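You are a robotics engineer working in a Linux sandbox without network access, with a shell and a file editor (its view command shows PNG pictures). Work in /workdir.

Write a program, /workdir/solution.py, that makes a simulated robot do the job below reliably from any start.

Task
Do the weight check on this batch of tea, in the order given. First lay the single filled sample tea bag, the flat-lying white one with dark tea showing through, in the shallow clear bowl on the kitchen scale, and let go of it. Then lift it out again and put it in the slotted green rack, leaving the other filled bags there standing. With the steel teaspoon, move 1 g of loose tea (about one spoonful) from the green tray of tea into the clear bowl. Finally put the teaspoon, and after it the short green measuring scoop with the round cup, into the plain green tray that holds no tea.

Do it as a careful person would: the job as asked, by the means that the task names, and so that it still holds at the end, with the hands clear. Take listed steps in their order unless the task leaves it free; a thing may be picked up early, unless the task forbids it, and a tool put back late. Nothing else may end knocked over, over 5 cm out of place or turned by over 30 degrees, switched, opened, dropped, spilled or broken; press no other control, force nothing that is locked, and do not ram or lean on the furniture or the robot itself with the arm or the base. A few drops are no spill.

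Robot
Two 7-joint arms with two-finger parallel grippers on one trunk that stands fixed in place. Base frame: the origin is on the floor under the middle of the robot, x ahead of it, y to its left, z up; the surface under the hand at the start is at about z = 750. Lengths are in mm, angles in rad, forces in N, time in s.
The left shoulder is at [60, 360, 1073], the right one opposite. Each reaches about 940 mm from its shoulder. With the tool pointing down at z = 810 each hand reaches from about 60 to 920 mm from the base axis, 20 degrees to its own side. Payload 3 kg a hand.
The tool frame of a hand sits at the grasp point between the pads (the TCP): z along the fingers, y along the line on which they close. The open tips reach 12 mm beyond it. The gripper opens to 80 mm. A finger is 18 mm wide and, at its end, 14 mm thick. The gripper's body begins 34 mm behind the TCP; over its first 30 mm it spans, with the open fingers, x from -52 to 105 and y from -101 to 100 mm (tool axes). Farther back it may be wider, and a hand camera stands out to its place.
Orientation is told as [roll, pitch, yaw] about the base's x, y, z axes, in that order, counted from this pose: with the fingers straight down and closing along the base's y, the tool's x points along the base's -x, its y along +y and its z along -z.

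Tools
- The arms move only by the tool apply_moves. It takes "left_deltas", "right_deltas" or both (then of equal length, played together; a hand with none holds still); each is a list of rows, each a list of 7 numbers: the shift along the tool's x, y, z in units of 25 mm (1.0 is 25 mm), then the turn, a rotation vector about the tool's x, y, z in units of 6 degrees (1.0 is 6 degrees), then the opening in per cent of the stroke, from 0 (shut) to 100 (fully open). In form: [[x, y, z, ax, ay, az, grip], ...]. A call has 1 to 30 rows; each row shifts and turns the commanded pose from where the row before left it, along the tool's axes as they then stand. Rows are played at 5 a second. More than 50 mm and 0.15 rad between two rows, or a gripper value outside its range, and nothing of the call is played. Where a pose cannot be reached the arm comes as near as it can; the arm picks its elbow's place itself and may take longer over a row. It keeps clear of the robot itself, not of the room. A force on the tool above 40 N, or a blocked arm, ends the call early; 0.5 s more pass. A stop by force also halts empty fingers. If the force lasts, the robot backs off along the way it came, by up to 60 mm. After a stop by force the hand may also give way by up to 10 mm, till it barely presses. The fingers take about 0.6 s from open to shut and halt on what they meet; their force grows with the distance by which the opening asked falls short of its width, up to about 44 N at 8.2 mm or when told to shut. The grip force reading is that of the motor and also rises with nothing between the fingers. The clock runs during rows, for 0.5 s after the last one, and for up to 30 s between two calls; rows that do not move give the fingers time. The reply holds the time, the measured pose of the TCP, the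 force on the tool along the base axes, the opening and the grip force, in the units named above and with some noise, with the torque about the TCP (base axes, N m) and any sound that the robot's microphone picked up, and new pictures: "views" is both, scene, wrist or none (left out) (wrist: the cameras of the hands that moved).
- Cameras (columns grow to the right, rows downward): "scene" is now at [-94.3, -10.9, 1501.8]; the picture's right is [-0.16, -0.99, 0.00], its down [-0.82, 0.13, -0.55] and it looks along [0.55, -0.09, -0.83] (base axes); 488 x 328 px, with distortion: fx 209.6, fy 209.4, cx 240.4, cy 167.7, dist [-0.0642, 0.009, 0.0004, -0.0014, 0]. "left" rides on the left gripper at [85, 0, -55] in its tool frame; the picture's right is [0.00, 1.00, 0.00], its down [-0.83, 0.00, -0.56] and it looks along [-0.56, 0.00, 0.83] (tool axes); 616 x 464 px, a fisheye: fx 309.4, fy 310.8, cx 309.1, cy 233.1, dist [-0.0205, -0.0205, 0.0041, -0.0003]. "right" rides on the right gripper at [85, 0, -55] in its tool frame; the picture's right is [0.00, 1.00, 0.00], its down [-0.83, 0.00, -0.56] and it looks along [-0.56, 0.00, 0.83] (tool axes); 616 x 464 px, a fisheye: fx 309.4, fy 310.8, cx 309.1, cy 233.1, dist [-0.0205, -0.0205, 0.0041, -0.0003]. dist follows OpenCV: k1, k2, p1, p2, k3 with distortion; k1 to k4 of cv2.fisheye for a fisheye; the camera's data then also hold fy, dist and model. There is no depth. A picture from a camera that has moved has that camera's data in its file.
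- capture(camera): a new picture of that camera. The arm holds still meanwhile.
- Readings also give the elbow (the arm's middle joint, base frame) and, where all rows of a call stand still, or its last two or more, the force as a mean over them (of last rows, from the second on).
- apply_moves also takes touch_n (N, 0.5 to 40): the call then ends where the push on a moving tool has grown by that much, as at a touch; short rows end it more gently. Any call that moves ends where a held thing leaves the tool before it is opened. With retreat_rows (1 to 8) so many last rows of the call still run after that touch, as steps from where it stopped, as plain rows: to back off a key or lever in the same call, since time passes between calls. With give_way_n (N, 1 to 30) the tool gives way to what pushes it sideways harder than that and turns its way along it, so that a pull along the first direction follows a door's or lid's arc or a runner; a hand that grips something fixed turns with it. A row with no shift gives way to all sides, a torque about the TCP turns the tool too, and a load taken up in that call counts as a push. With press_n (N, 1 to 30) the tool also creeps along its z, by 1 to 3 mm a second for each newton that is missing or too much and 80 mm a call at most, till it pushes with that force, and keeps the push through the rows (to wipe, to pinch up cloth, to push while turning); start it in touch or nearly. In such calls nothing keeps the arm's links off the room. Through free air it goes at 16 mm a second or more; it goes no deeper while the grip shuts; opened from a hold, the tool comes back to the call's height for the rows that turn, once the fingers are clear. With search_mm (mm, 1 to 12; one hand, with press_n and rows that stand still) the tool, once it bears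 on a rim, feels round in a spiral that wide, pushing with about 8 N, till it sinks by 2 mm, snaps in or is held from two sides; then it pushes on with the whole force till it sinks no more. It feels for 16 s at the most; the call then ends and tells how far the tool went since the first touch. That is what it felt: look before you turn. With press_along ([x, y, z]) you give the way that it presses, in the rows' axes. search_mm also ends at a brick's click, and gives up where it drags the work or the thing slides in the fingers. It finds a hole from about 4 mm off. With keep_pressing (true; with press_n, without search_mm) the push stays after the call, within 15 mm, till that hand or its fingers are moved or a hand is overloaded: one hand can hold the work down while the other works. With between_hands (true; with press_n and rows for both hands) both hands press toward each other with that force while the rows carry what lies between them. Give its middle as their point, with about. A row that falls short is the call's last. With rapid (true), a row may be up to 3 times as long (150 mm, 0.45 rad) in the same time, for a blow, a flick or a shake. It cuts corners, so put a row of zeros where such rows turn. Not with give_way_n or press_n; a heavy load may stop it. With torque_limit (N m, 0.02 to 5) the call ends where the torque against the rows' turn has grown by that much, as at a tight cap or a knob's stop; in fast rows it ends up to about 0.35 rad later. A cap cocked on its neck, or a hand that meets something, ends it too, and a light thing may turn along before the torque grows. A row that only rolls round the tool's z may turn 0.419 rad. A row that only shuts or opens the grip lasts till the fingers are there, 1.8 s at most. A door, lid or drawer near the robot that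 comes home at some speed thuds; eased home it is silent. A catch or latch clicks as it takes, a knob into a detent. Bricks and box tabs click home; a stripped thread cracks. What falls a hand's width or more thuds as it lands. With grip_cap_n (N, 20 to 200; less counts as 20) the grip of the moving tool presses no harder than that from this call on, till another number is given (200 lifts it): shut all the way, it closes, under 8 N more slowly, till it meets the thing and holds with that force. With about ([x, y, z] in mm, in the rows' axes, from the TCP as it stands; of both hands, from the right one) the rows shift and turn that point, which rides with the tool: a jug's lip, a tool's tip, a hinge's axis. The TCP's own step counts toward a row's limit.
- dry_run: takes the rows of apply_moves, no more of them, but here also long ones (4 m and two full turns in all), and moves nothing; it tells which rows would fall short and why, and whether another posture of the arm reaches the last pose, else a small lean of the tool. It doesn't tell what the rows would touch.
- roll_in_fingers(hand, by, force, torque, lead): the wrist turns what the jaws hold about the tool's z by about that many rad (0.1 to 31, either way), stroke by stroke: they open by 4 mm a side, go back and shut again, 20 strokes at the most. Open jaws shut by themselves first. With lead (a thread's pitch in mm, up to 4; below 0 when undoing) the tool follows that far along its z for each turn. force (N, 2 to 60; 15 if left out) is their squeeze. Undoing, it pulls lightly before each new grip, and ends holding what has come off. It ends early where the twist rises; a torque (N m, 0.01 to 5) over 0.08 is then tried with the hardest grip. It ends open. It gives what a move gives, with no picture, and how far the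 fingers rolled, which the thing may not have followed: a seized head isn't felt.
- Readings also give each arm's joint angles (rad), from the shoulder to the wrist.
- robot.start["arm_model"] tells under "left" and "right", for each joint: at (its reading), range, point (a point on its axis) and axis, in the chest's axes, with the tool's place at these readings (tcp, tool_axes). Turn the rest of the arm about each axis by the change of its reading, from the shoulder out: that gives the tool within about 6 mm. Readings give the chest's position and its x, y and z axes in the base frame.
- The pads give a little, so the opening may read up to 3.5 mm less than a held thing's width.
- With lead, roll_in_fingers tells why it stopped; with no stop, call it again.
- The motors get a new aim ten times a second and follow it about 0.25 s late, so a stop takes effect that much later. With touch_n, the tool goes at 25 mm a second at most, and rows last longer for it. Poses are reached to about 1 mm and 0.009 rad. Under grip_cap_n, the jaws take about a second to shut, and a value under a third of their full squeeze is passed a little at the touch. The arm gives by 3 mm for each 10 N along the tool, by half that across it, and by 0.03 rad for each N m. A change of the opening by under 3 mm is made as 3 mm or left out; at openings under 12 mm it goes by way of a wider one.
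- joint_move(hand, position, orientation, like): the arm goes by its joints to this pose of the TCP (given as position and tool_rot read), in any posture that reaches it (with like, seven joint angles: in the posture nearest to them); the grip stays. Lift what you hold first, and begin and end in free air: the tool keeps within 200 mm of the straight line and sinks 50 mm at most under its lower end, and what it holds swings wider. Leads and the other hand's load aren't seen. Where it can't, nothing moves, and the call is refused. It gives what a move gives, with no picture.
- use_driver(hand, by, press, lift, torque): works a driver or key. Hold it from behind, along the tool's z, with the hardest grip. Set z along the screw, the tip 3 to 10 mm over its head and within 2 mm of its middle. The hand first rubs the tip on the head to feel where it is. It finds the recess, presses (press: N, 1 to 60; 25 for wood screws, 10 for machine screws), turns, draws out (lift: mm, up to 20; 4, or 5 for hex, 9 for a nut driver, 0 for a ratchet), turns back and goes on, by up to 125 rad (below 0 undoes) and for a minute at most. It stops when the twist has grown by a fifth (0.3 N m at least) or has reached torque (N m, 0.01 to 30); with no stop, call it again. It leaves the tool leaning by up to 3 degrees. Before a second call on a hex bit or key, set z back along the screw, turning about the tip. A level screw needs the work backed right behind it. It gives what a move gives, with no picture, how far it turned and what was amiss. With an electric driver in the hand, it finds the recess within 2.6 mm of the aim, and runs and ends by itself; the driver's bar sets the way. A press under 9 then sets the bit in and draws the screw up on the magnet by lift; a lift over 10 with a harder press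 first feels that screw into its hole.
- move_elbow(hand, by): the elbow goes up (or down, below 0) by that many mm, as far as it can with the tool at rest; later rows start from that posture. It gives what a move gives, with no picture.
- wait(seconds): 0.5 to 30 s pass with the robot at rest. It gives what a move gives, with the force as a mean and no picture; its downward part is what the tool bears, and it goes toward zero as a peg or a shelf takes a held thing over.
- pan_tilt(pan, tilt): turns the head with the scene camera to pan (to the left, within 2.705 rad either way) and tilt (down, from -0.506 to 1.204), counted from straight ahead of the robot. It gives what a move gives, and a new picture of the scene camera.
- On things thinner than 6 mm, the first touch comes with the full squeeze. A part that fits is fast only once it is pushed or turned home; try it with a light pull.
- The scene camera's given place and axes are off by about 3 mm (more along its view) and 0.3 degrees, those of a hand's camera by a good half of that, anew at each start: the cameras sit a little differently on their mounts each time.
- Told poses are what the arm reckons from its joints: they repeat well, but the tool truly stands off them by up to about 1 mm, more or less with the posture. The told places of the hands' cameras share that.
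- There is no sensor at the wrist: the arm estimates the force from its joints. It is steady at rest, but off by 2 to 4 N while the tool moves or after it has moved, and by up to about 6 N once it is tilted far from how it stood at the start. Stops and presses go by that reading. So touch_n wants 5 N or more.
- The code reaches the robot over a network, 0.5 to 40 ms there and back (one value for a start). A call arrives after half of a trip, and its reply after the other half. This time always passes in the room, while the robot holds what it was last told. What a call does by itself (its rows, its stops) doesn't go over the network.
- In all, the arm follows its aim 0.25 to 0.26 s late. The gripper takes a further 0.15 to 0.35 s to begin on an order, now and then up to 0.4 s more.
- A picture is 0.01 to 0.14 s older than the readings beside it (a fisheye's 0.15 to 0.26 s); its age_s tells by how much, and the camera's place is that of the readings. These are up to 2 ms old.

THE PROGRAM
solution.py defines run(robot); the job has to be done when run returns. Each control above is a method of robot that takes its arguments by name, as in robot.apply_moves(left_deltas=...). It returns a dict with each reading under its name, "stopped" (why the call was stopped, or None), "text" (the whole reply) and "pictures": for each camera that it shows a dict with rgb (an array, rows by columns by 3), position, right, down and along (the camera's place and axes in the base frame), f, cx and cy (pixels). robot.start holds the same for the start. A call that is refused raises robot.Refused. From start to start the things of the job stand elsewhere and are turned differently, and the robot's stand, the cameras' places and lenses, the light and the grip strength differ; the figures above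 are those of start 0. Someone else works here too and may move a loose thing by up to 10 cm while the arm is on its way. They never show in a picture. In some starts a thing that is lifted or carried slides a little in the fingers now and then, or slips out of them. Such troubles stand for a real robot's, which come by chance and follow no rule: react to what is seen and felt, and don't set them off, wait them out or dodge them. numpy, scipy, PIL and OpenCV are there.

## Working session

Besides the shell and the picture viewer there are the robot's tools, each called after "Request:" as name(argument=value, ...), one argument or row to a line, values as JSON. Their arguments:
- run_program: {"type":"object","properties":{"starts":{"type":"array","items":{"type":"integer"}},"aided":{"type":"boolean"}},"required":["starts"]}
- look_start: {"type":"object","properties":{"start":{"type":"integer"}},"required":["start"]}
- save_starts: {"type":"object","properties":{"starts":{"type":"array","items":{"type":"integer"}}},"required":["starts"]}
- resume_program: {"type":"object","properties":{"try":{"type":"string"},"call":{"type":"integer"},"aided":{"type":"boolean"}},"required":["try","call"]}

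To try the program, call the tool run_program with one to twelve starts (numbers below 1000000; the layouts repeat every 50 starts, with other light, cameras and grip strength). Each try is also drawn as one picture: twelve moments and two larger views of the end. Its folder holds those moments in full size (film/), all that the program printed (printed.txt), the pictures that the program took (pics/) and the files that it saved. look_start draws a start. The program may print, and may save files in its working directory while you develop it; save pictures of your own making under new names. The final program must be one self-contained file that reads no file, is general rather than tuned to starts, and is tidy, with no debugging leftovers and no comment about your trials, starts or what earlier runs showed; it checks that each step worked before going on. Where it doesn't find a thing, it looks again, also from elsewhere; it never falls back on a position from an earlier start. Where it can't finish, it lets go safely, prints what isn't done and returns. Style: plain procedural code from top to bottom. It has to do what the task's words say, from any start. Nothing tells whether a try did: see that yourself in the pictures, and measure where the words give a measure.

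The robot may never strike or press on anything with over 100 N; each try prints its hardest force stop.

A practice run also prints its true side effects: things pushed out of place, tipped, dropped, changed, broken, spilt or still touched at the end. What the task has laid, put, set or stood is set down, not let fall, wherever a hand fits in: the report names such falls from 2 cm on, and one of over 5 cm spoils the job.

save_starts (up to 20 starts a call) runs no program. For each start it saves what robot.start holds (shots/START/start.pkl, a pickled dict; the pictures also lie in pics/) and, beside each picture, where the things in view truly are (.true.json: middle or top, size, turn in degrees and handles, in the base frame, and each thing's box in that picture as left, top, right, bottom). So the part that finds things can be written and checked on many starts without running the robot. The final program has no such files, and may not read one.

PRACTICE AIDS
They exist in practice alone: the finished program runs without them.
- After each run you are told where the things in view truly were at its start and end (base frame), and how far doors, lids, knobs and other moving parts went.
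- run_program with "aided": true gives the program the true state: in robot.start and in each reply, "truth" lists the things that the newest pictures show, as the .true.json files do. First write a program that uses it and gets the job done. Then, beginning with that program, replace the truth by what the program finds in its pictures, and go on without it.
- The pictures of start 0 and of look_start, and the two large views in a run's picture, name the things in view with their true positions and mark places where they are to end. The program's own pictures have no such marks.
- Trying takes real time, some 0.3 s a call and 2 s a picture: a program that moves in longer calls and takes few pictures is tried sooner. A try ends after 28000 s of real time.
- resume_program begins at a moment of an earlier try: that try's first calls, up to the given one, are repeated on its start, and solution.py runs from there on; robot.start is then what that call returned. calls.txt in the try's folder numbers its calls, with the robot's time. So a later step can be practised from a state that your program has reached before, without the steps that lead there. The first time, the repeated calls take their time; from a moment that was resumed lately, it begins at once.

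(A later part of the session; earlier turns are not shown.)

View /workdir/runs/082_start32/film.png

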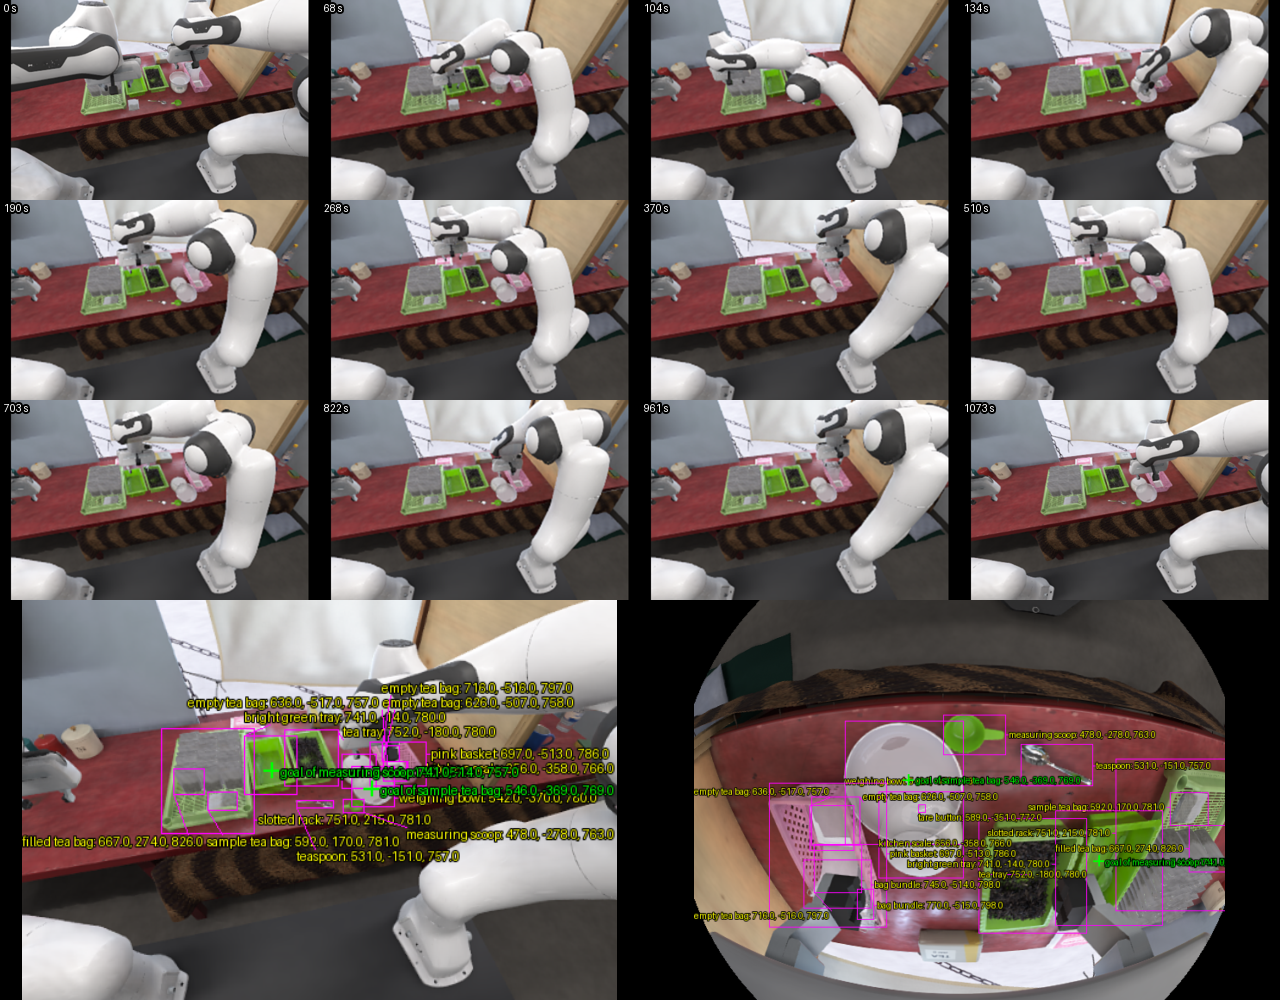

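```bash
cd /workdir; cat src/a_head.py src/b_vision.py
```

```text
"""Weight check of a batch of tea, done with the right arm and its hand camera.

Lengths are in mm and angles in degrees. The pose of a thing is [x, y, z of what it stands on, yaw].
The pose of a hand is [x, y, z of its TCP, yaw, lean, roll].
"""
import contextlib
import itertools
from types import SimpleNamespace

import cv2
import numpy as np
from scipy.optimize import minimize
from scipy.spatial.transform import Rotation

TABLE = 750.0
DOWN = np.diag([-1.0, 1.0, -1.0])
UP = np.array([0.0, 0.0, 1.0])


class Mishap(Exception):
    """An attempt at a step went wrong."""


# ---------------------------------------------------------------- geometry

def turn(yaw=0.0, pitch=0.0, roll=0.0):
    return Rotation.from_euler('ZYX', [yaw, pitch, roll], degrees=True).as_matrix()


def axes(yaw=0.0, lean=0.0, roll=0.0):
    """Axes of a hand that points down. A positive lean raises its camera."""
    return turn(yaw, lean, roll) @ DOWN


def wrap(angle, period=360.0):
    return (angle + period / 2) % period - period / 2


def ramp(value, low, high):
    return np.clip((value - low) / (high - low), 0.0, 1.0)


def placed(pose, points):
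    """Points given in a thing's own axes, in the base frame."""
    return np.asarray(points, float) @ turn(pose[3]).T + pose[:3]


def lattice(xs, ys, zs):
    return np.stack(np.meshgrid(xs, ys, zs, indexing='ij'), axis=-1).reshape(-1, 3).astype(float)


def oblong(length, width, z):
    return np.array([[length, -width, 2 * z], [length, width, 2 * z], [-length, width, 2 * z],
                     [-length, -width, 2 * z], [length, -width, 2 * z]]) / 2


def arc(radius, z, first=0.0, last=360.0):
    angles = np.radians(np.linspace(first, last, 37))
    return np.column_stack([radius * np.cos(angles), radius * np.sin(angles), np.full(37, z)])


def mirrored(half):
    """Closed outline from its left half, which is listed from the front end to the back end."""
    half = np.array(half, float)
    return np.vstack([half, half[::-1] * [1, -1, 1], half[:1]])


def trace(outline, spacing):
    """Evenly spaced points on a counter-clockwise outline, and its outward normals there."""
    along = np.concatenate([[0], np.cumsum(np.linalg.norm(np.diff(outline, axis=0), axis=1))])
    marks = np.linspace(0, along[-1], int(along[-1] / spacing) + 1)
    ends = np.column_stack([np.interp(marks, along, outline[:, k]) for k in range(3)])
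    normals = np.cross(np.diff(ends, axis=0), UP)
    return (ends[1:] + ends[:-1]) / 2, normals / np.linalg.norm(normals, axis=1, keepdims=True)


def edge(colour, outline, spacing, inside, outside, weight=1.0):
    """Part of a shape: the colour is there just inside the outline, and is not there just outside it."""
    points, normals = trace(outline, spacing)
    inner = np.vstack([points - depth * normals for depth in inside])
    outer = np.vstack([points + depth * normals for depth in outside])
    weights = np.concatenate([np.full(len(inner), 0.5 / len(inner)), np.full(len(outer), -0.5 / len(outer))])
    return colour, np.vstack([inner, outer]), weight * weights


def fill(colour, points, weight):
    """Part of a shape: the colour is there at all these points."""
    return colour, points, np.full(len(points), weight / len(points))


# ---------------------------------------------------------------- what the things look like

SPOON_OUTLINE = mirrored([[69.5, 1.2, 7.5], [68.7, 4.9, 7.3], [65, 8.7, 7], [58.6, 12, 6.8], [51, 14.2, 6.8],
                          [44, 14.6, 7.2], [36.6, 13.4, 8], [30.6, 10.9, 9], [26.4, 7.2, 10.3], [23.6, 3, 11.3],
                          [18, 2.3, 12], [9, 2, 11], [-15, 3, 7], [-45, 4, 2.5], [-66, 4.2, 2], [-70, 2.5, 3]])
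UPTURNED_OUTLINE = SPOON_OUTLINE @ [[1, 0, -0.097], [0, 1, 0], [0, 0, -1]] + 15.2 * UP
SCOOP_OUTLINE = np.vstack([[[49, -4.5, 25], [49, 4.5, 25]], arc(25.2, 25, 17, 343), [[49, -4.5, 25]]])
RACK_FRONT = np.array([[40, 151, 41], [-75, 151, 43], [-85, 125, 45], [-85, -125, 45], [-75, -151, 43], [40, -151, 41]])
TRAY = [edge('greenish', oblong(289, 155, 60), 6, (2, 6), (2, 5), 0.5),
        fill('green', trace(oblong(262, 128, 57), 8)[0], 0.25)]
STAIN = lattice([15, 25, 35], [-20, -10, 0, 10, 20], [12])
TRAY_INSIDE = lattice(np.arange(-100, 101, 10), np.arange(-36, 37, 12), [30])

# For each kind of thing: its parts, and the angle after which it looks the same again.
SHAPES = {
    'tea tray': (TRAY + [fill('dark', TRAY_INSIDE, 0.25)], 180),
    'plain tray': (TRAY + [fill('greenish', TRAY_INSIDE, 0.25)], 180),
    'rack': ([edge('pale', RACK_FRONT, 4, (2, 6, 10), (2, 6, 10))], 360),
    'basket': ([edge('pink', oblong(312, 136, 73), 6, (2, 5), (2, 6))], 180),
    'bowl': ([edge('white', arc(79.5, 70), 4, (2, 6, 12), (2, 6), 0.8),
              fill('white', lattice(np.arange(-45, 46, 15), np.arange(-45, 46, 15), [45]), 0.2)], 1),
    'bag': ([edge('grey', oblong(100, 72, 6), 4, (3, 8, 16), (3, 8), 0.95),
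             fill('dim', STAIN, 0.05), fill('dim', STAIN * [-1, 1, 1], -0.05)], 360),
    'bag in bowl': ([edge('dim', oblong(42, 64, 14) + [25, 0, 0], 4, (4, 9, 15), (5, 10)),
                     fill('coloured', trace(oblong(58, 80, 14) + [25, 0, 0], 4)[0], -3)], 360),
    'spoon': ([edge('steel', SPOON_OUTLINE, 2, (1.2, 2.2), (1.5, 4, 7), 0.85),
               fill('steel', lattice(np.arange(34, 61, 4), [-6, -2, 2, 6], [8]), 0.15)], 360),
    'upturned spoon': ([edge('steel', UPTURNED_OUTLINE, 2, (1.2, 2.2), (1.5, 4, 7), 0.85),
                        fill('steel', lattice(np.arange(34, 61, 4), [-6, -2, 2, 6], [6]), 0.15)], 360),
    'scoop': ([edge('greenish', SCOOP_OUTLINE, 2, (1.5, 4), (1.5, 4, 8), 0.8),
               fill('greenish', lattice(np.arange(28, 47, 3), [-2, 2], [25]), 0.1),
               fill('green', arc(18, 22), 0.1)], 360),
    'fallen scoop': ([edge('greenish', arc(1, 22) * [26, 19, 1], 2, (3, 7, 11), (5, 10, 18, 28), 0.85),
                      fill('green', arc(8, 22), 0.15)], 180),
    'spoon in tray': ([edge('not green', SPOON_OUTLINE, 2, (1.2, 2.2), (1.5, 4, 7))], 360),
    'scoop in tray': ([edge('contour', arc(25.2, 25), 2, (0,), (-6, -4, 4))], 1),
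}
SPOON_ROLLS = {roll: (SPOON_OUTLINE - 7 * UP) @ turn(0, 0, roll).T + 7 * UP for roll in range(-18, 19, 6)}
SHAPES.update({('spoon', roll): ([edge('steel', outline, 2, (0.6, 1.5), (0.6, 1.5, 3))], 360)
               for roll, outline in SPOON_ROLLS.items()})


# ---------------------------------------------------------------- how much room the things and the hand take

# Rounded boxes (middle x, half length, half width, corner radius, height). A box that is lower than the
# one before it is a hollow in that one.
TRAY_BOXES = [(0, 145, 78, 8, 60), (0, 131, 64, 8, 42), (0, 125, 58, 8, 22), (0, 119, 52, 8, 3)]
BOXES = {
    'tea tray': TRAY_BOXES[:2],
    'plain tray': TRAY_BOXES,
    'bare tea tray': TRAY_BOXES,
    'rack': [(162, 247, 151, 10, 47), (-66, 18, 120, 0, 64), (157, 205, 117, 0, 26), (232, 177, 130, 0, 126)],
    'basket': [(0, 156, 68, 8, 73), (63, 93, 50, 0, 95)],
    'bowl': [(0, 112, 112, 112, 32), (0, 80, 80, 80, 70), (0, 70, 70, 70, 54), (0, 61, 61, 61, 43),
             (0, 52, 52, 52, 35)],
    'bag': [(0, 50, 36, 0, 17)],
    'spoon': [(-22, 48, 5, 0, 12), (47, 23, 15, 12, 13)],
    'scoop': [(36, 13, 7, 0, 24), (0, 26, 26, 26, 25)],
}
HAND = np.vstack([lattice([-23, 0, 23], np.linspace(-101, 101, 27), [-34]),
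                  lattice([-31, 31], np.linspace(-101, 101, 27), [-50, -75, -100]),
                  lattice([-52, -40], [-18, -6, 6, 18], [-46, -84]),
                  lattice([75, 88, 100, 113], [-19, -6, 6, 19], [-52, -85])])
CAMERA = np.array([85.0, 0.0, -55.0])
SHOULDER = np.array([60.0, -360.0, 1073.0])


def ground(things, points, margin=0.0):
    """Height of the table, or of what stands on it, under these points; things count as wider by the margin."""
    top = np.full(points.shape[:-1], TABLE)
    for kind, pose in things.items():
        local = (points - pose[:3]) @ turn(pose[3])
        relief, before = np.full(top.shape, -np.inf), 0
        for middle, length, width, radius, height in BOXES[kind]:
            x, y = np.abs(local[..., 0] - middle) - length + radius, np.abs(local[..., 1]) - width + radius
            outside = np.hypot(np.maximum(x, 0), np.maximum(y, 0)) + np.minimum(np.maximum(x, y), 0) - radius
            relief[outside < (margin if height > before else -margin)] = height
            before = height
        top = np.maximum(top, pose[2] + relief)
    return top


def without(things, *kinds):
    return {kind: pose for kind, pose in things.items() if kind not in kinds}


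def carried(hand, points):
    """Points given in the tool's axes, in the base frame."""
    return np.asarray(points, float) @ axes(*hand[3:]).T + hand[:3]


def finger_points(opening):
    tips = lattice([-9, 0, 9], opening / 2 + np.array([0, 7, 14]), [12, -10])
    knuckles = lattice([-10, 10], [opening / 2 + 26], [-22])
    one = np.vstack([tips, knuckles])
    return np.vstack([one, one * [1, -1, 1]])


def headroom(things, points, margin):
    """How far these points may sink before one of them meets something."""
    return np.min(points[..., 2] - ground(things, points, margin))


def slack(things, hand, opening):
    """How far the hand may sink from this pose. Nearly shut fingers go into a thing, which keeps room for them."""
    fingers = carried(hand, finger_points(opening))
    if opening < 16:
        fingers[:, 2] = np.maximum(fingers[:, 2], TABLE + 32)
    return min(headroom(things, carried(hand, HAND), 5) - 3, headroom(things, fingers, 2) + 1)


def off_the_wall(things, hand):
    """Room between the hand and the wall at the table's right end, which is a metre from the rack."""
    return carried(hand, HAND)[:, 1].min() - (things['rack'][1] - 980)


def fits(things, hand, opening):
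    return within_reach(hand) and slack(things, hand, opening) >= 0 and off_the_wall(things, hand) >= 0


def easy_yaw(hand):
    """The hand's yaw at which the wrist stands in the middle of its range."""
    return 45 + np.degrees(np.arctan2(hand[1] - SHOULDER[1], hand[0] - SHOULDER[0]))


def unwound(hand):
    """The same pose, with its yaw counted the way the wrist can get there."""
    hand = np.array(hand, float)
    hand[3] = easy_yaw(hand) + wrap(hand[3] - easy_yaw(hand))
    return hand


def stretch(hand):
    """Distance from the shoulder to the wrist; the arm is straight at about 720."""
    wrist = (carried(hand, [0, 0, -207]) - SHOULDER) @ axes(*hand[3:])
    return np.hypot(np.hypot(wrist[0], wrist[1]) - 88, wrist[2])


def within_reach(hand):
    return stretch(hand) < 712


# ---------------------------------------------------------------- seeing

def project(picture, points):
    """Columns and rows at which a hand's fisheye camera shows these points."""
    seen = (points - picture['position']) @ np.array([picture['right'], picture['down'], picture['along']]).T
    radius = np.hypot(seen[..., 0], seen[..., 1]) + 1e-9
    angle = np.minimum(np.arctan2(radius, seen[..., 2]), 1.5)
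    scale = angle * np.polyval([*picture['dist'][3::-1], 1.0], angle ** 2) / radius
    return picture['f'] * scale * seen[..., 0] + picture['cx'], picture['fy'] * scale * seen[..., 1] + picture['cy']


def sample(picture, image, points):
    """Values of an image from this picture at points of the base frame."""
    columns, rows = (np.atleast_2d(values).astype(np.float32) for values in project(picture, points))
    values = cv2.remap(image, columns, rows, cv2.INTER_LINEAR)
    return values if points.ndim == 3 else values[0]


def white_balance(picture):
    """Gains for red, green and blue that take the tint out of the bright, nearly colourless parts of a picture."""
    rgb = picture['rgb'].reshape(-1, 3) + 4.0
    gains = rgb[:, 1:2] / rgb
    pale = (np.abs(np.log(gains)).max(axis=1) < 0.25) & (rgb[:, 1] > 110) & (rgb.max(axis=1) < 250)
    return np.median(gains[pale], axis=0) if pale.sum() > 5000 else np.ones(3)


def exposure(picture):
    """By what factor a picture is too bright or too dark, going by the red table top."""
    red, green, blue = picture['rgb'].reshape(-1, 3).T + 1.0
    level = np.median(green[(red > 1.4 * green) & (red > 25) & (np.abs(blue / green - 1) < 0.25)])
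    return level / np.clip(level, 45, 75)


def colour_maps(picture, gains, opening):
    """For each colour a map that is +1 where it shows, -1 where it doesn't, and 0 where the hand hides the view."""
    rgb = cv2.GaussianBlur(picture['rgb'].astype(np.float32), (0, 0), 0.6) + 4
    # What is burnt out stays as bright as it is, and yellow there is really green.
    burnt = ramp(rgb, 244, 256)
    rgb = rgb * (gains + burnt * np.maximum(1 - gains, 0))
    rgb[..., 0] *= 1 - 0.2 * burnt[..., 1] * (1 - burnt[..., 2])
    red, blue = np.log(rgb[..., 0] / rgb[..., 1]), np.log(rgb[..., 2] / rgb[..., 1])
    light = rgb.max(axis=2)
    neutral = ramp(np.abs(red), 0.25, 0.1) * ramp(np.abs(blue), 0.3, 0.15)
    shade = cv2.GaussianBlur(np.log(rgb + 20), (0, 0), 0.8)
    slope = np.linalg.norm(np.gradient(shade, axis=(0, 1)), axis=(0, 3))
    maps = {
        'contour': ramp(slope, 0.02, 0.08),
        'red': ramp(red, 0.15, 0.35) * ramp(blue, 0.2, 0.1) * ramp(blue, -0.4, -0.25),
        'pink': ramp(red, 0.12, 0.3) * ramp(blue, 0.04, 0.13),
        'green': ramp(red, -0.03, -0.17) * ramp(blue, -0.45, -0.65) * ramp(light, 45, 70),
        'greenish': ramp(red, 0.0, -0.1) * ramp(light, 55, 85),
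        'pale': ramp(red, 0.05, -0.08) * ramp(blue, -0.12, -0.25) * ramp(blue, -0.8, -0.6),
        'white': neutral * ramp(light, 95, 135),
        'grey': neutral * ramp(light, 65, 95),
        'steel': ramp(red, 0.42, 0.2) * (0.6 + 0.4 * ramp(light, 70, 110)) * ramp(red, -0.3, -0.15),
        'not green': ramp(red, -0.3, -0.1) * ramp(red, 0.42, 0.2),
        'dark': ramp(light, 105, 70),
        'coloured': 0.5 + 0.5 * ramp(np.abs(red), 0.15, 0.3),
        'dim': ramp(np.abs(red), 0.3, 0.15) * 3 * np.log(230 / np.clip(light, 90, 230)),
    }
    rows, columns = np.indices(light.shape)
    across, down = (columns - picture['cx']) / picture['f'], (rows - picture['cy']) / picture['fy']
    fingers = (down > 0.24) & (np.abs(across) > np.arctan(opening / 220) - 0.04)
    free = (np.hypot(across, down) < 1.05) & (down < 0.5) & ~fingers
    return {name: ((2 * image - 1) * free).astype(np.float32) for name, image in maps.items()}


def likeness(picture, kind, pose):
    """How well the picture shows this kind of thing at this pose: 1 at the best, 0 for a blank."""
    return sum(weights @ sample(picture, picture['maps'][colour], placed(pose, points))
               for colour, points, weights in SHAPES[kind][0])


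def sharpen(picture, kind, pose):
    """The best pose close to a rough one, and its likeness."""
    def shifted(step):
        return pose + [step[0], step[1], 0, step[2] * (SHAPES[kind][1] > 1)]
    best = minimize(lambda step: -likeness(picture, kind, shifted(step)), np.zeros(3), method='Nelder-Mead',
                    options={'initial_simplex': np.vstack([np.zeros(3), np.diag([2.5, 2.5, 2.0])]) - 0.5,
                             'xatol': 0.1, 'fatol': 1e-4})
    return shifted(best.x), -best.fun


def search(picture, kind, middle, reach, supports):
    """Best pose within reach of the middle for a thing on the table or in one of the supports, and its likeness."""
    cell = 2.5
    parts, period = SHAPES[kind]
    border = int(max(np.linalg.norm(points[:, :2], axis=1).max() for _, points, _ in parts) / cell) + 2
    steps = cell * np.arange(-int(reach / cell) - border, int(reach / cell) + border + 1)
    floor = lattice(middle[0] + steps, middle[1] + steps, [0]).reshape(len(steps), len(steps), 3)
    floor[..., 2] = ground(supports, floor)
    plans = [cv2.GaussianBlur(sample(picture, picture['maps'][colour], floor + UP * points[:, 2].mean()), (0, 0), 0.6)
             for colour, points, _ in parts]
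    floor = floor[border:-border, border:-border]
    found = []
    for yaw in range(0, period, 4):
        total = 0
        for plan, (_, points, weights) in zip(plans, parts):
            kernel = np.zeros((2 * border + 1, 2 * border + 1), np.float32)
            cells = np.rint(points @ turn(yaw).T / cell).astype(int) + border
            np.add.at(kernel, (cells[:, 0], cells[:, 1]), weights)
            total = total + cv2.filter2D(plan, -1, kernel)[border:-border, border:-border]
        total = np.where(floor[..., 2] < TABLE + 50, total, -1)
        at = np.unravel_index(np.argmax(total), total.shape)
        found.append((total[at], np.array([*floor[at], wrap(yaw + 45, period) - 45 if period > 1 else 0])))
    found.sort(key=lambda entry: -entry[0])
    return max((sharpen(picture, kind, pose) for _, pose in found[:4]), key=lambda entry: entry[1])
```

```bash
cd /workdir; cat src/c_motion.py src/d_find.py
```

```text
# ---------------------------------------------------------------- moving

def hand_pose(job, side='right'):
    roll, lean, yaw = np.degrees(job.reply[side + '_tool_rot'])
    hand = np.array([*job.reply[side + '_position'], yaw, lean, roll])
    return unwound(hand) if side == 'right' else hand


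def raised(hand, by):
    return hand + [0, 0, by, 0, 0, 0]


def rows_along(start, goals, opening, step, twist):
    rows = []
    for goal in goals:
        change = np.asarray(goal, float) - start
        count = int(max(np.linalg.norm(change[:3]) / step, np.linalg.norm(change[3:]) / twist)) + 1
        poses = np.linspace(start, goal, count + 1)
        for before, after in zip(poses, poses[1:]):
            frame = axes(*before[3:])
            spin = Rotation.from_matrix(frame.T @ axes(*after[3:])).as_rotvec(degrees=True)
            rows.append([*((after - before)[:3] @ frame / 25), *(spin / 6), opening / 0.8])
        start = poses[-1]
    return [[float(value) for value in row] for row in rows]


def move(job, goals, opening=None, step=35, twist=7, rest=0, side='right', **options):
    """Move the hand through these poses and rest there for some rows. Returns why it stopped early, if it did."""
    if opening is not None:
        job.opening[side] = opening
    rows = rows_along(hand_pose(job, side), goals, job.opening[side], step, twist)
    rows += [[0.0] * 6 + [job.opening[side] / 0.8]] * rest
    for first in range(0, len(rows), 30):
        job.reply = job.robot.apply_moves(**{side + '_deltas': rows[first:first + 30]}, **options)
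        if job.reply['stopped']:
            return job.reply['stopped']
    return None


def move_freely(job, goals, side='right', **options):
    """A move that should meet nothing and arrive."""
    stopped = move(job, goals, side=side, **options)
    if stopped:
        raise Mishap(stopped)
    if goals and np.abs(hand_pose(job, side) - goals[-1]).max() > 8:
        raise Mishap('the hand did not get there')


def drawn_in(hand):
    """The pose, shifted toward the shoulder if it is out of reach."""
    toward = (SHOULDER - hand[:3]) * [1, 1, 0]
    return hand if within_reach(hand) else hand + [*toward / np.linalg.norm(toward) * (stretch(hand) - 700), 0, 0, 0]


def travel(job, goal, load=(), pivot=(0, 0, 0), **options):
    """Go up, across and down to a pose, keeping the hand and the points of its load clear of everything.

    The pivot is the point of the tool that goes straight while the hand turns.
    """
    start, goal = hand_pose(job), unwound(goal)
    body = np.vstack([HAND, finger_points(job.reply['right_opening']), *load])
    way = np.linspace(start, goal, 25)
    way[:, :3] += np.linspace(carried(start, pivot), carried(goal, pivot), 25) - [carried(hand, pivot) for hand in way]
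    detour = [drawn_in(hand) for hand in way[4:-1:4] if abs(goal[3] - start[3]) > 60 or not within_reach(hand)]
    lacks = [(hand[2], 22 - headroom(job.things, carried(hand, body), 12)) for hand in [*way, *detour]]
    if max(lack for _, lack in lacks) <= 0:
        return move_freely(job, [*detour, goal], **options)
    height = max(z + lack for z, lack in lacks)
    move_freely(job, [raised(hand, max(height - hand[2], 0)) for hand in (start, *detour, goal)] + [goal], **options)


def wound_up(job):
    """Whether the shoulder has swung far round or the wrist is flipping over: the arm then soon meets its stops."""
    _, _, shoulder, _, forearm, wrist, _ = job.reply['right_joint angles']
    return abs(shoulder) > 1.4 or (abs(forearm) > 1.2 and wrist < -0.03)


def change_posture(job, hand, like):
    """Go to a pose by the joints, in a posture like this one, if the arm finds a way."""
    with contextlib.suppress(job.robot.Refused):
        job.reply = job.robot.joint_move(hand='right', position=hand[:3].tolist(), like=[float(q) for q in like],
                                         orientation=np.radians(wrap(hand[:2:-1])).tolist())


def ease_arm(job):
    """Keep the elbow up and the wrist bent the usual way, with the hand where it is."""
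    if abs(job.reply['right_joint angles'][2]) > 0.45:
        job.reply = job.robot.move_elbow(hand='right', by=200)
    if wound_up(job):
        trunk, pitch, shoulder, elbow, forearm, wrist, twist = job.reply['right_joint angles']
        eased = np.clip(forearm, -1.5, 1.5)
        like = [trunk + shoulder, pitch, 0, elbow, eased, max(wrist, 0.15), twist + forearm - eased]
        change_posture(job, hand_pose(job), like)


def straighten_wrist(job):
    """Tilt the hand a little toward the line of the forearm, if the wrist is bent backward."""
    hand, (*_, wrist, twist) = hand_pose(job), job.reply['right_joint angles']
    tilt = Rotation.from_rotvec(np.clip(-wrist, 0, 0.1) * np.array([np.sin(twist), np.cos(twist), 0]))
    angles = Rotation.from_matrix(axes(*hand[3:]) @ tilt.as_matrix() @ DOWN).as_euler('ZYX', degrees=True)
    move(job, [unwound([*hand[:3], *angles])])


def unwind(job):
    """Get a wound-up arm back to its usual posture: near where it is, or else high over the table."""
    for _ in range(4):
        if wound_up(job):
            move(job, [raised(hand_pose(job), max(0, TABLE + 120 - hand_pose(job)[2]))])
            straighten_wrist(job)
            ease_arm(job)
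    if wound_up(job):
        move(job, [raised(hand_pose(job), 1040 - hand_pose(job)[2])])
        change_posture(job, np.array([600, -200, 1000, 0, 0, 0]), [0.2, 0.3, 0, 1.7, 0, 1.1, 0.2])


def reachable(job, goal):
    rows = rows_along(hand_pose(job), [raised(goal, 80), goal], job.opening['right'], 150, 30)
    return 'fall short' not in job.robot.dry_run(right_deltas=rows)['text']


def cheapest(job, options):
    """Of (cost, hand pose, ...) options, the one with the least cost that the arm can take."""
    for option in sorted(options, key=lambda option: option[0])[:25]:
        if reachable(job, option[1]):
            return option
    return None


def shifted_camera(picture, shift):
    return {**picture, 'position': picture['position'] + shift @ [picture['right'], picture['down'], picture['along']]}


def look(job):
    """A picture from the right hand, once it has come to rest."""
    ease_arm(job)
    move(job, [], rest=1)
    picture = job.robot.capture(camera='right')['pictures']['right']
    picture['maps'] = colour_maps(picture, job.gains, job.reply['right_opening'])
    return shifted_camera(picture, job.camera_shift)


# ---------------------------------------------------------------- finding the things

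CONTAINERS = ('tea tray', 'plain tray', 'rack', 'basket', 'bowl')
LOOSE = ('bag', 'spoon', 'scoop')
LEAST_LIKENESS = {'tea tray': 0.55, 'plain tray': 0.6, 'rack': 0.7, 'basket': 0.25, 'bowl': 0.6,
                  'bag': 0.62, 'bag in bowl': 0.45, 'spoon': 0.5, 'spoon in tray': 0.47, 'scoop': 0.75,
                  'scoop in tray': 0.52, 'fallen scoop': 0.8}
LEAST_IN_PASSING = {'tea tray': 0.17, 'plain tray': 0.23, 'rack': 0.3, 'bowl': 0.3}
# Where a thing looks different: the container, the shape to look for there, and how far from its middle.
LOOKS_INSIDE = {'bag': ('bowl', 'bag in bowl', 18), 'spoon': ('plain tray', 'spoon in tray', 90),
                'scoop': ('plain tray', 'scoop in tray', 110)}
VIEW_HEIGHT = {'tea tray': 320, 'plain tray': 320, 'rack': 280, 'basket': 340, 'bowl': 250,
               'bag': 200, 'spoon': 200, 'scoop': 190}
OVERVIEWS = np.array([[560, -380, 1030, 0, 20, 0], [690, -350, 1030, 0, 10, 0], [690, -30, 1030, 0, 8, 0],
                      [560, -50, 1030, 0, 20, 0], [500, 130, 1030, 0, 12, 0]], float)
OTHER_OVERVIEWS = np.array([[480, 60, 960, 0, 15, 0], [620, 60, 990, 0, 0, 0], [660, -160, 980, 0, 10, 0],
                            [480, -180, 960, 0, 15, 0], [480, -450, 960, 0, 15, 0], [640, -450, 990, 0, 10, 0],
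                            [800, -300, 1010, 170, 25, 0], [780, -50, 1010, 180, 25, 0]], float)


def inside(pose, place, things):
    x, y, _ = (pose[:3] - things[place][:3]) @ turn(things[place][3])
    middle, length, width, _, _ = BOXES[place][2]
    return abs(x - middle) < length and abs(y) < width and pose[2] < TABLE + 46


def lies_in(job, kind, place):
    return inside(job.things[kind], place, job.things)


def spot(job, picture, kind, middle, reach):
    """Pose of a thing in a picture, and by how much its likeness is above the least that counts."""
    supports = without(job.things, *LOOSE) if kind in LOOSE else {}
    pose, score = search(picture, kind, middle, reach, supports)
    found = [(pose, score - LEAST_LIKENESS[kind])]
    if kind == 'scoop' and found[0][1] <= 0:
        pose, score = search(picture, 'fallen scoop', middle, reach, supports)
        if ground(supports, pose[:3], 8) == TABLE:
            found.append((pose, min(score - LEAST_LIKENESS['fallen scoop'], 0.01)))
    place, shape, spread = LOOKS_INSIDE.get(kind, (None, None, None))
    if place in supports and np.linalg.norm(supports[place][:2] - middle[:2]) < reach:
        pose, score = search(picture, shape, supports[place], spread, supports)
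        if kind == 'bag' and len(middle) > 3 and abs(wrap(pose[3] - middle[3])) > 120:
            # Only the tea in the bag shows against the bowl, so which end is which goes by how the bag was laid.
            pose = np.array([*placed(pose, [50, 0, 0]), wrap(pose[3] + 180)])
        if inside(pose, place, supports):
            found.append((pose, score - LEAST_LIKENESS[shape]))
    return max(found, key=lambda entry: entry[1])


def survey(job, kinds):
    """Look over the table for these things, from a second round of places if any of them doesn't show."""
    for overviews in (OVERVIEWS, OTHER_OVERVIEWS):
        pictures = []
        for hand in overviews:
            travel(job, hand, opening=80)
            pictures.append(look(job))
        missing = []
        for kind in kinds:
            found = [spot(job, picture, kind, picture['position'] + [40, 0, 0], 260) for picture in pictures]
            pose, surplus = max(found, key=lambda entry: entry[1])
            if surplus > 0:
                job.things[kind] = pose
            else:
                missing.append(kind)
        kinds = missing
        if not kinds:
            return
    raise Mishap('the ' + ' and the '.join(kinds) + ' cannot be found')


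def hand_with_camera_at(place, yaw, lean):
    return np.array([*(place - axes(yaw, lean) @ CAMERA), yaw, lean, 0])


def viewpoint(job, kind):
    """A pose within reach from which the camera sees a thing from as straight above as it can."""
    pose, height = job.things[kind], VIEW_HEIGHT[kind]
    for lean in range(15, -30, -5):
        hand = hand_with_camera_at(pose[:3] + [-height * np.tan(np.radians(22 - lean)), 0, height], 0, lean)
        hand[1] -= min(0, off_the_wall(job.things, hand))
        if within_reach(hand):
            break
    return hand


def locate(job, kind):
    """Measure a thing from close above. If it isn't where it was, search the table for it."""
    for _ in range(4):
        before = job.things[kind]
        travel(job, viewpoint(job, kind), opening=80)
        picture = look(job)
        pose, surplus = spot(job, picture, kind, before, 130)
        if surplus <= 0:
            survey(job, [kind])
            continue
        job.things[kind] = pose
        if np.linalg.norm(pose[:2] - before[:2]) < 45:
            return picture
    raise Mishap(f'the {kind} cannot be made out')


def check_in_passing(job, picture, kind):
    """See that a container is still in its place. The hand hides part of it, so it isn't doubted more than twice."""
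    before = job.things[kind]
    pose, score = search(picture, kind, before, 110, {})
    still = likeness(picture, kind, before)
    elsewhere = score > still + 0.1 and np.linalg.norm(pose[:2] - before[:2]) > 12
    if (elsewhere or still < LEAST_IN_PASSING[kind]) and job.doubts.count(kind) < 2:
        job.doubts.append(kind)
        raise Mishap(f'the {kind} seems to have been moved')


def calibrate_camera(job):
    """Find how the camera sits on its mount: seen from two sides, the bowl has to show at one and the same place."""
    bowl = job.things['bowl']
    pictures = []
    for yaw in (-90, 90):
        travel(job, hand_with_camera_at(bowl[:3] + UP * 235, yaw, 22))
        pictures.append(look(job))

    def misfit(guess):
        pose = bowl + [*guess[3:], 0, 0]
        return -sum(likeness(shifted_camera(picture, guess[:3]), 'bowl', pose) for picture in pictures) / 2

    best = minimize(misfit, np.zeros(5), method='Powell', bounds=[(-12, 12)] * 5, options={'xtol': 0.05, 'ftol': 1e-5})
    if -best.fun > LEAST_LIKENESS['bowl']:
        job.camera_shift = job.camera_shift + best.x[:3]
        job.things['bowl'] = bowl + [*best.x[3:], 0, 0]
```

```bash
cd /workdir; cat src/e_handle.py
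```

```text
# ---------------------------------------------------------------- picking up and setting down

def grips(offsets, spins, leans, rolls, opening, cap, skew_cost=0.0):
    """Ways to hold a thing, the better ones first in each list. Offset and spin are the hand's, in the thing's axes."""
    return [SimpleNamespace(offset=np.array(offset, float), spin=spin, lean=lean, roll=roll, opening=opening, cap=cap,
                            cost=2 * offsets.index(offset) + 0.25 * abs(lean - leans[0]) + 0.8 * abs(roll)
                            + skew_cost * abs(wrap(spin, 180)))
            for offset, spin, lean, roll in itertools.product(offsets, spins, leans, rolls)]


BAG_PINCHES = [(10, 0, 17), (0, 0, 17), (22, 0, 17), (30, 0, 17), (30, 8, 17), (30, -8, 17), (-12, 0, 17), (-24, 0, 17)]
BAG_GRIPS = grips(BAG_PINCHES, range(0, 360, 15), (0, -10, 10), (0,), 42, 20)
BAG_GRIPS_FOR_RACK = grips(BAG_PINCHES, (90, -90), (-10, 0, -15), (0,), 42, 20)
BAG_CORNERS = [(x, y, z) for z in (-15, 17) for x in (38, -38) for y in (0, 22, -22)]
BAG_CORNER_GRIPS = grips(BAG_CORNERS, range(0, 360, 15), (0, 15, -15, 30, -30), (0,), 34, 20)
SPOON_GRIPS = {side: grips([(-15, 0, 16 + abs(side))], (180,), (20,), (6 * side,), 26, 200) for side in (-1, 0, 1)}
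SPOON_GRIP = SPOON_GRIPS[0][0]
SPOON_NECK_GRIPS = [grip for roll, height in ((0, 14), (10, 17), (15, 18), (20, 19.5))
                    for grip in grips([(11, 0, height)], (0, 180), (0, 10), {roll, -roll}, 20, 200)]
SPOON_TURNING_GRIPS = grips([(-35, 0, 22), (-50, 0, 22)], (180, 0), (0, 10), (22, -22), 22, 200)
SPOON_DRAGS = grips([(47, 0, 21), (-55, 0, 21)], range(0, 360, 30), (0, 10, -10, 20, -20, 30), (0,), 0, 200)
SCOOP_SPINS = [half + spin for half in (0, 180) for spin in range(-54, 55, 18)]
SCOOP_GRIPS = grips([(0, 0, 27)], SCOOP_SPINS, (0, -10, 10), (0, 5, -5), 68, 20, 0.05)
SLANTED_SCOOP_GRIPS = grips([(0, 0, 27)], SCOOP_SPINS, (0, -10, 10, -20, 20), range(-15, 16, 5), 68, 20, 0.05)
SCOOP_DRAGS = grips([(0, 0, 28), (0, 0, 31)], range(0, 360, 15), (0, -10, 10), range(-20, 21, 10), 6, 200)

# The openings that show that a thing is held, the one that frees it, and the points of it that touch down first.
HELD_OPENING = {'bag': (0.7, 12), 'spoon': (0.6, 12), 'scoop': (10, 58)}
RELEASE_OPENING = {'bag': 32, 'spoon': 18, 'scoop': 59}
UNDERSIDE = {
    'bag': lattice([-5, 20], [-8, 8], [-3]),
    'spoon': np.vstack([SPOON_OUTLINE - [0, 0, 2], [[35, 0, 3], [45, 0, 0], [55, 0, 0.5], [63, 0, 2]]]),
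    'scoop': np.vstack([SCOOP_OUTLINE[::3] - [0, 0, 2], arc(14, 0)[::3]]),
}
HANGING_BAG = lattice([-35, 0, 35], [-35, 0, 35], [90])


def hand_for(pose, grip):
    return unwound([*placed(pose, grip.offset), pose[3] + grip.spin, grip.lean, grip.roll])


def in_tool(grip, points):
    return (np.asarray(points, float) - grip.offset) @ axes(grip.spin, grip.lean, grip.roll)


def awkwardness(things, hand):
    """Cost of a pose for being close to other things, and for the stretch of the arm and the twist of its wrist."""
    closeness = min(max(0, 18 - headroom(things, carried(hand, HAND), 14)), 30)
    twist = abs(hand[3] - easy_yaw(hand))
    return closeness / 2 + max(0, stretch(hand) - 695) / 2 + twist / 60 + max(0, twist - 140) / 3


def fitting(job, kind, choices, shift=(0, 0)):
    """The grips that there is room for, if the thing lay this far from its place."""
    others, pose = without(job.things, kind), job.things[kind] + [*shift, 0, 0]
    return [grip for grip in choices if fits(others, hand_for(pose, grip), grip.opening)]


def choose_grip(job, kind, choices):
    others = without(job.things, kind)
    hands = [(hand_for(job.things[kind], grip), grip) for grip in fitting(job, kind, choices)]
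    best = cheapest(job, [(grip.cost + awkwardness(others, hand), hand, grip) for hand, grip in hands])
    return best and best[2]


def holding(job):
    return job.held is not None and HELD_OPENING[job.held][0] < job.reply['right_opening'] < HELD_OPENING[job.held][1]


def dangles(job):
    """Whether the bag hangs down by its whole length: it was taken by one end, or has slid to its thin seam."""
    return job.held == 'bag' and (abs(job.grip.offset[0]) > 35 or job.reply['right_opening'] < 1.55)


def check_hold(job):
    if not holding(job):
        raise Mishap(f'the {job.held} is not in the fingers')


def agree(pose, other):
    return np.linalg.norm(pose[:2] - other[:2]) < 12 and abs(wrap(pose[3] - other[3])) < 10


def approach(job, kind, choices):
    """Bring the open fingers over a thing and see that it is still there; follow it if it isn't. Returns the grip."""
    unmoved = False
    for _ in range(5):
        grip = choose_grip(job, kind, choices)
        if not grip:
            raise Mishap(f'there is no room to take the {kind}')
        before = job.things[kind]
        travel(job, raised(hand_for(before, grip), 55), opening=grip.opening)
        pose, surplus = spot(job, look(job), kind, before, 120)
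        if surplus > -0.1 and agree(pose, before):
            job.things[kind] = before + [*(pose - before)[:3] / 2, wrap(pose[3] - before[3]) / 2]
            return grip
        if unmoved:
            return grip
        if surplus > 0:
            job.things[kind] = pose
        locate(job, kind)
        unmoved = agree(job.things[kind], before)
    raise Mishap(f'the {kind} does not stay in place')


def reach_for(job, kind, choices, deeper):
    """Lower the fingers to a thing, and this much deeper unless they touch. Returns the grip and whether they did."""
    grip = approach(job, kind, choices)
    hand = hand_for(job.things[kind], grip)
    hand[3] = hand_pose(job)[3] + wrap(hand[3] - hand_pose(job)[3])
    move_freely(job, [raised(hand, 36)])
    touched = move(job, [raised(hand, 8)], step=5, touch_n=8) or move(job, [raised(hand, -deeper)], step=1, touch_n=6)
    if hand_pose(job)[2] > hand[2] + 6:
        raise Mishap(f'the fingers met something above the {kind}')
    return grip, touched


def drag(job, kind, choices, way):
    """Draw a thing over the table through these shifts from its place, with the fingertips pressed into it."""
    for shift in way:
        choices = fitting(job, kind, choices, shift)
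    reach_for(job, kind, choices, 8)
    stopped = move(job, [hand_pose(job) + [*shift, 0, 0, 0, 0] for shift in way], step=8)
    job.things[kind] = job.things[kind] + [*way[-1], 0, 0]
    move(job, [], opening=0, rest=4)
    if stopped:
        raise Mishap(stopped)
    move_freely(job, [raised(hand_pose(job), 45)], step=8)


def lane(job):
    """The x of the bare strip between the table's edge and the containers."""
    return job.things['rack'][0] - 72


def lift(job):
    """Lift the held thing, and take it away from the table's edge as soon as there is room."""
    start, body = hand_pose(job), np.vstack([HAND, finger_points(job.reply['right_opening']), job.load])
    shifts, way = np.linspace(np.clip(lane(job) - job.origin[0], 0, 70), 0, 5), []
    for height in (9, 20, 40, 60):
        hands = [start + [shift, 0, height, 0, 0, 0] for shift in shifts]
        way.append(next((hand for hand in hands if headroom(job.things, carried(hand, body), 12) > 12), hands[-1]))
    move_freely(job, way, step=12)


def pick_up(job, kind, choices):
    grip, touched = reach_for(job, kind, choices, 8 if kind == 'spoon' else 0)
    if touched and kind != 'bag':
        move(job, [raised(hand_pose(job), 1.2)])
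    move(job, [], opening=0, rest=1, grip_cap_n=grip.cap)
    move(job, [], rest=3)
    job.held, job.grip, job.source, job.origin = kind, grip, hand_pose(job), job.things.pop(kind)
    job.middle, job.load = in_tool(grip, [0, 0, 0]), in_tool(grip, UNDERSIDE[kind])
    job.droop, job.laden, job.fallen = 0.0, False, False
    check_hold(job)
    lift(job)
    check_hold(job)


def carry(job, goal, **options):
    """Travel with the held thing, leaving room for it to swing in the fingers."""
    load = HANGING_BAG if dangles(job) else job.load
    travel(job, goal, [load @ turn(0, angle) for angle in (-20, 0, 20)], job.middle, **options)
    check_hold(job)


def carry_round(job, goal):
    """Carry by way of the lane, where a thing that slips does the least harm."""
    start = hand_pose(job)
    bends = [drawn_in(np.array([x, hand[1], TABLE + 90, *hand[3:]]))
             for x, hand in ((min(start[0], lane(job)), start), (lane(job), goal))]
    for hand in [*bends, goal] if abs(goal[1] - start[1]) > 80 else [goal]:
        if not dangles(job):
            carry(job, hand)
    if dangles(job):
        raise Mishap('the bag has slid in the fingers')


def pose_of_held(job, hand):
    """Where the held thing will lie if it is let go at this pose of the hand."""
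    middle = carried(hand, job.middle)
    return np.array([*middle[:2], ground(without(job.things, *LOOSE), middle), wrap(hand[3] - job.grip.spin)])


def choose_drop(job, place, spots, spins, leans, rolls):
    """The pose that sets the held thing down most nearly flat at one of these spots of a container."""
    container, options = job.things[place], []
    for (rank, spot_in_place), spin, lean, roll in itertools.product(enumerate(spots), spins, leans, rolls):
        target = placed(container, [*spot_in_place, 0])
        hand = unwound([*target, container[3] + spin, lean, roll])
        hand[:2] += (target - carried(hand, job.middle))[:2]
        hand[2] += 1 - headroom(job.things, carried(hand, job.load), 2)
        fall = max(0, -slack(job.things, hand, RELEASE_OPENING[job.held]))
        hand[2] += fall
        if fall < 12 and within_reach(hand):
            cost = 3 * carried(hand, job.middle)[2] + rank + abs(roll) / 3 + awkwardness(job.things, hand)
            options.append((cost, hand))
    best = cheapest(job, options)
    if not best:
        raise Mishap(f'there is no room for the {job.held} in the {place}')
    return best[1]


def set_down(job, hand):
    """Lower the held thing to this pose or till it touches, let go of it and draw back."""
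    carry(job, raised(hand, 14))
    move(job, [hand], step=2.5, touch_n=6)
    job.things[job.held] = pose_of_held(job, hand_pose(job))
    move(job, [], opening=RELEASE_OPENING[job.held], rest=3)
    job.held = None
    move_freely(job, [raised(hand_pose(job), 45)], step=12)


def bare_places(job):
    """Places in the lane between the bag and the scale, those with the most bare table round them first."""
    places = lattice([lane(job)], job.things['rack'][1] - [355, 395, 315, 435, 275, 235], [TABLE])
    around = lattice(range(-50, 81, 10), range(-70, 71, 10), [0])
    return sorted(places, key=lambda place: ground(job.things, place + around).mean())


def spare_place(job):
    """A pose of the hand low over bare table."""
    return np.array([*(bare_places(job)[0] + [16, 0, 50]), 0, 0, 0])


def shed_bag(job):
    """If the bag doesn't show where it was let go of, it may cling to the fingers: spread them low over the table."""
    travel(job, viewpoint(job, 'bag'))
    pose, surplus = spot(job, look(job), 'bag', job.things['bag'], 130)
    if surplus <= 0 or np.linalg.norm(pose[:2] - job.things['bag'][:2]) > 30:
        travel(job, spare_place(job), [HANGING_BAG])
        move(job, [raised(spare_place(job), height) for height in (-15, 10, -15, 10)], opening=80, rest=8)
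        job.fallen = True


def is_put_in(job, kind, place, choices):
    """Whether a thing is in a container. If it fell there, that only counts where it can't be taken again."""
    locate(job, kind)
    return lies_in(job, kind, place) and not (job.fallen and choose_grip(job, kind, choices))


def put_in(job, place, spots, spins, leans, rolls=(0,)):
    """Set the held thing down in a container, and see that it lies there."""
    kind = job.held
    hand = choose_drop(job, place, spots, spins, leans, rolls)
    carry_round(job, raised(hand, 70))
    check_in_passing(job, look(job), place)
    set_down(job, hand)
    if kind == 'bag':
        shed_bag(job)
    locate(job, kind)
    if job.fallen or not lies_in(job, kind, place):
        raise Mishap(f'the {kind} has not stayed where it was put in the {place}')
```

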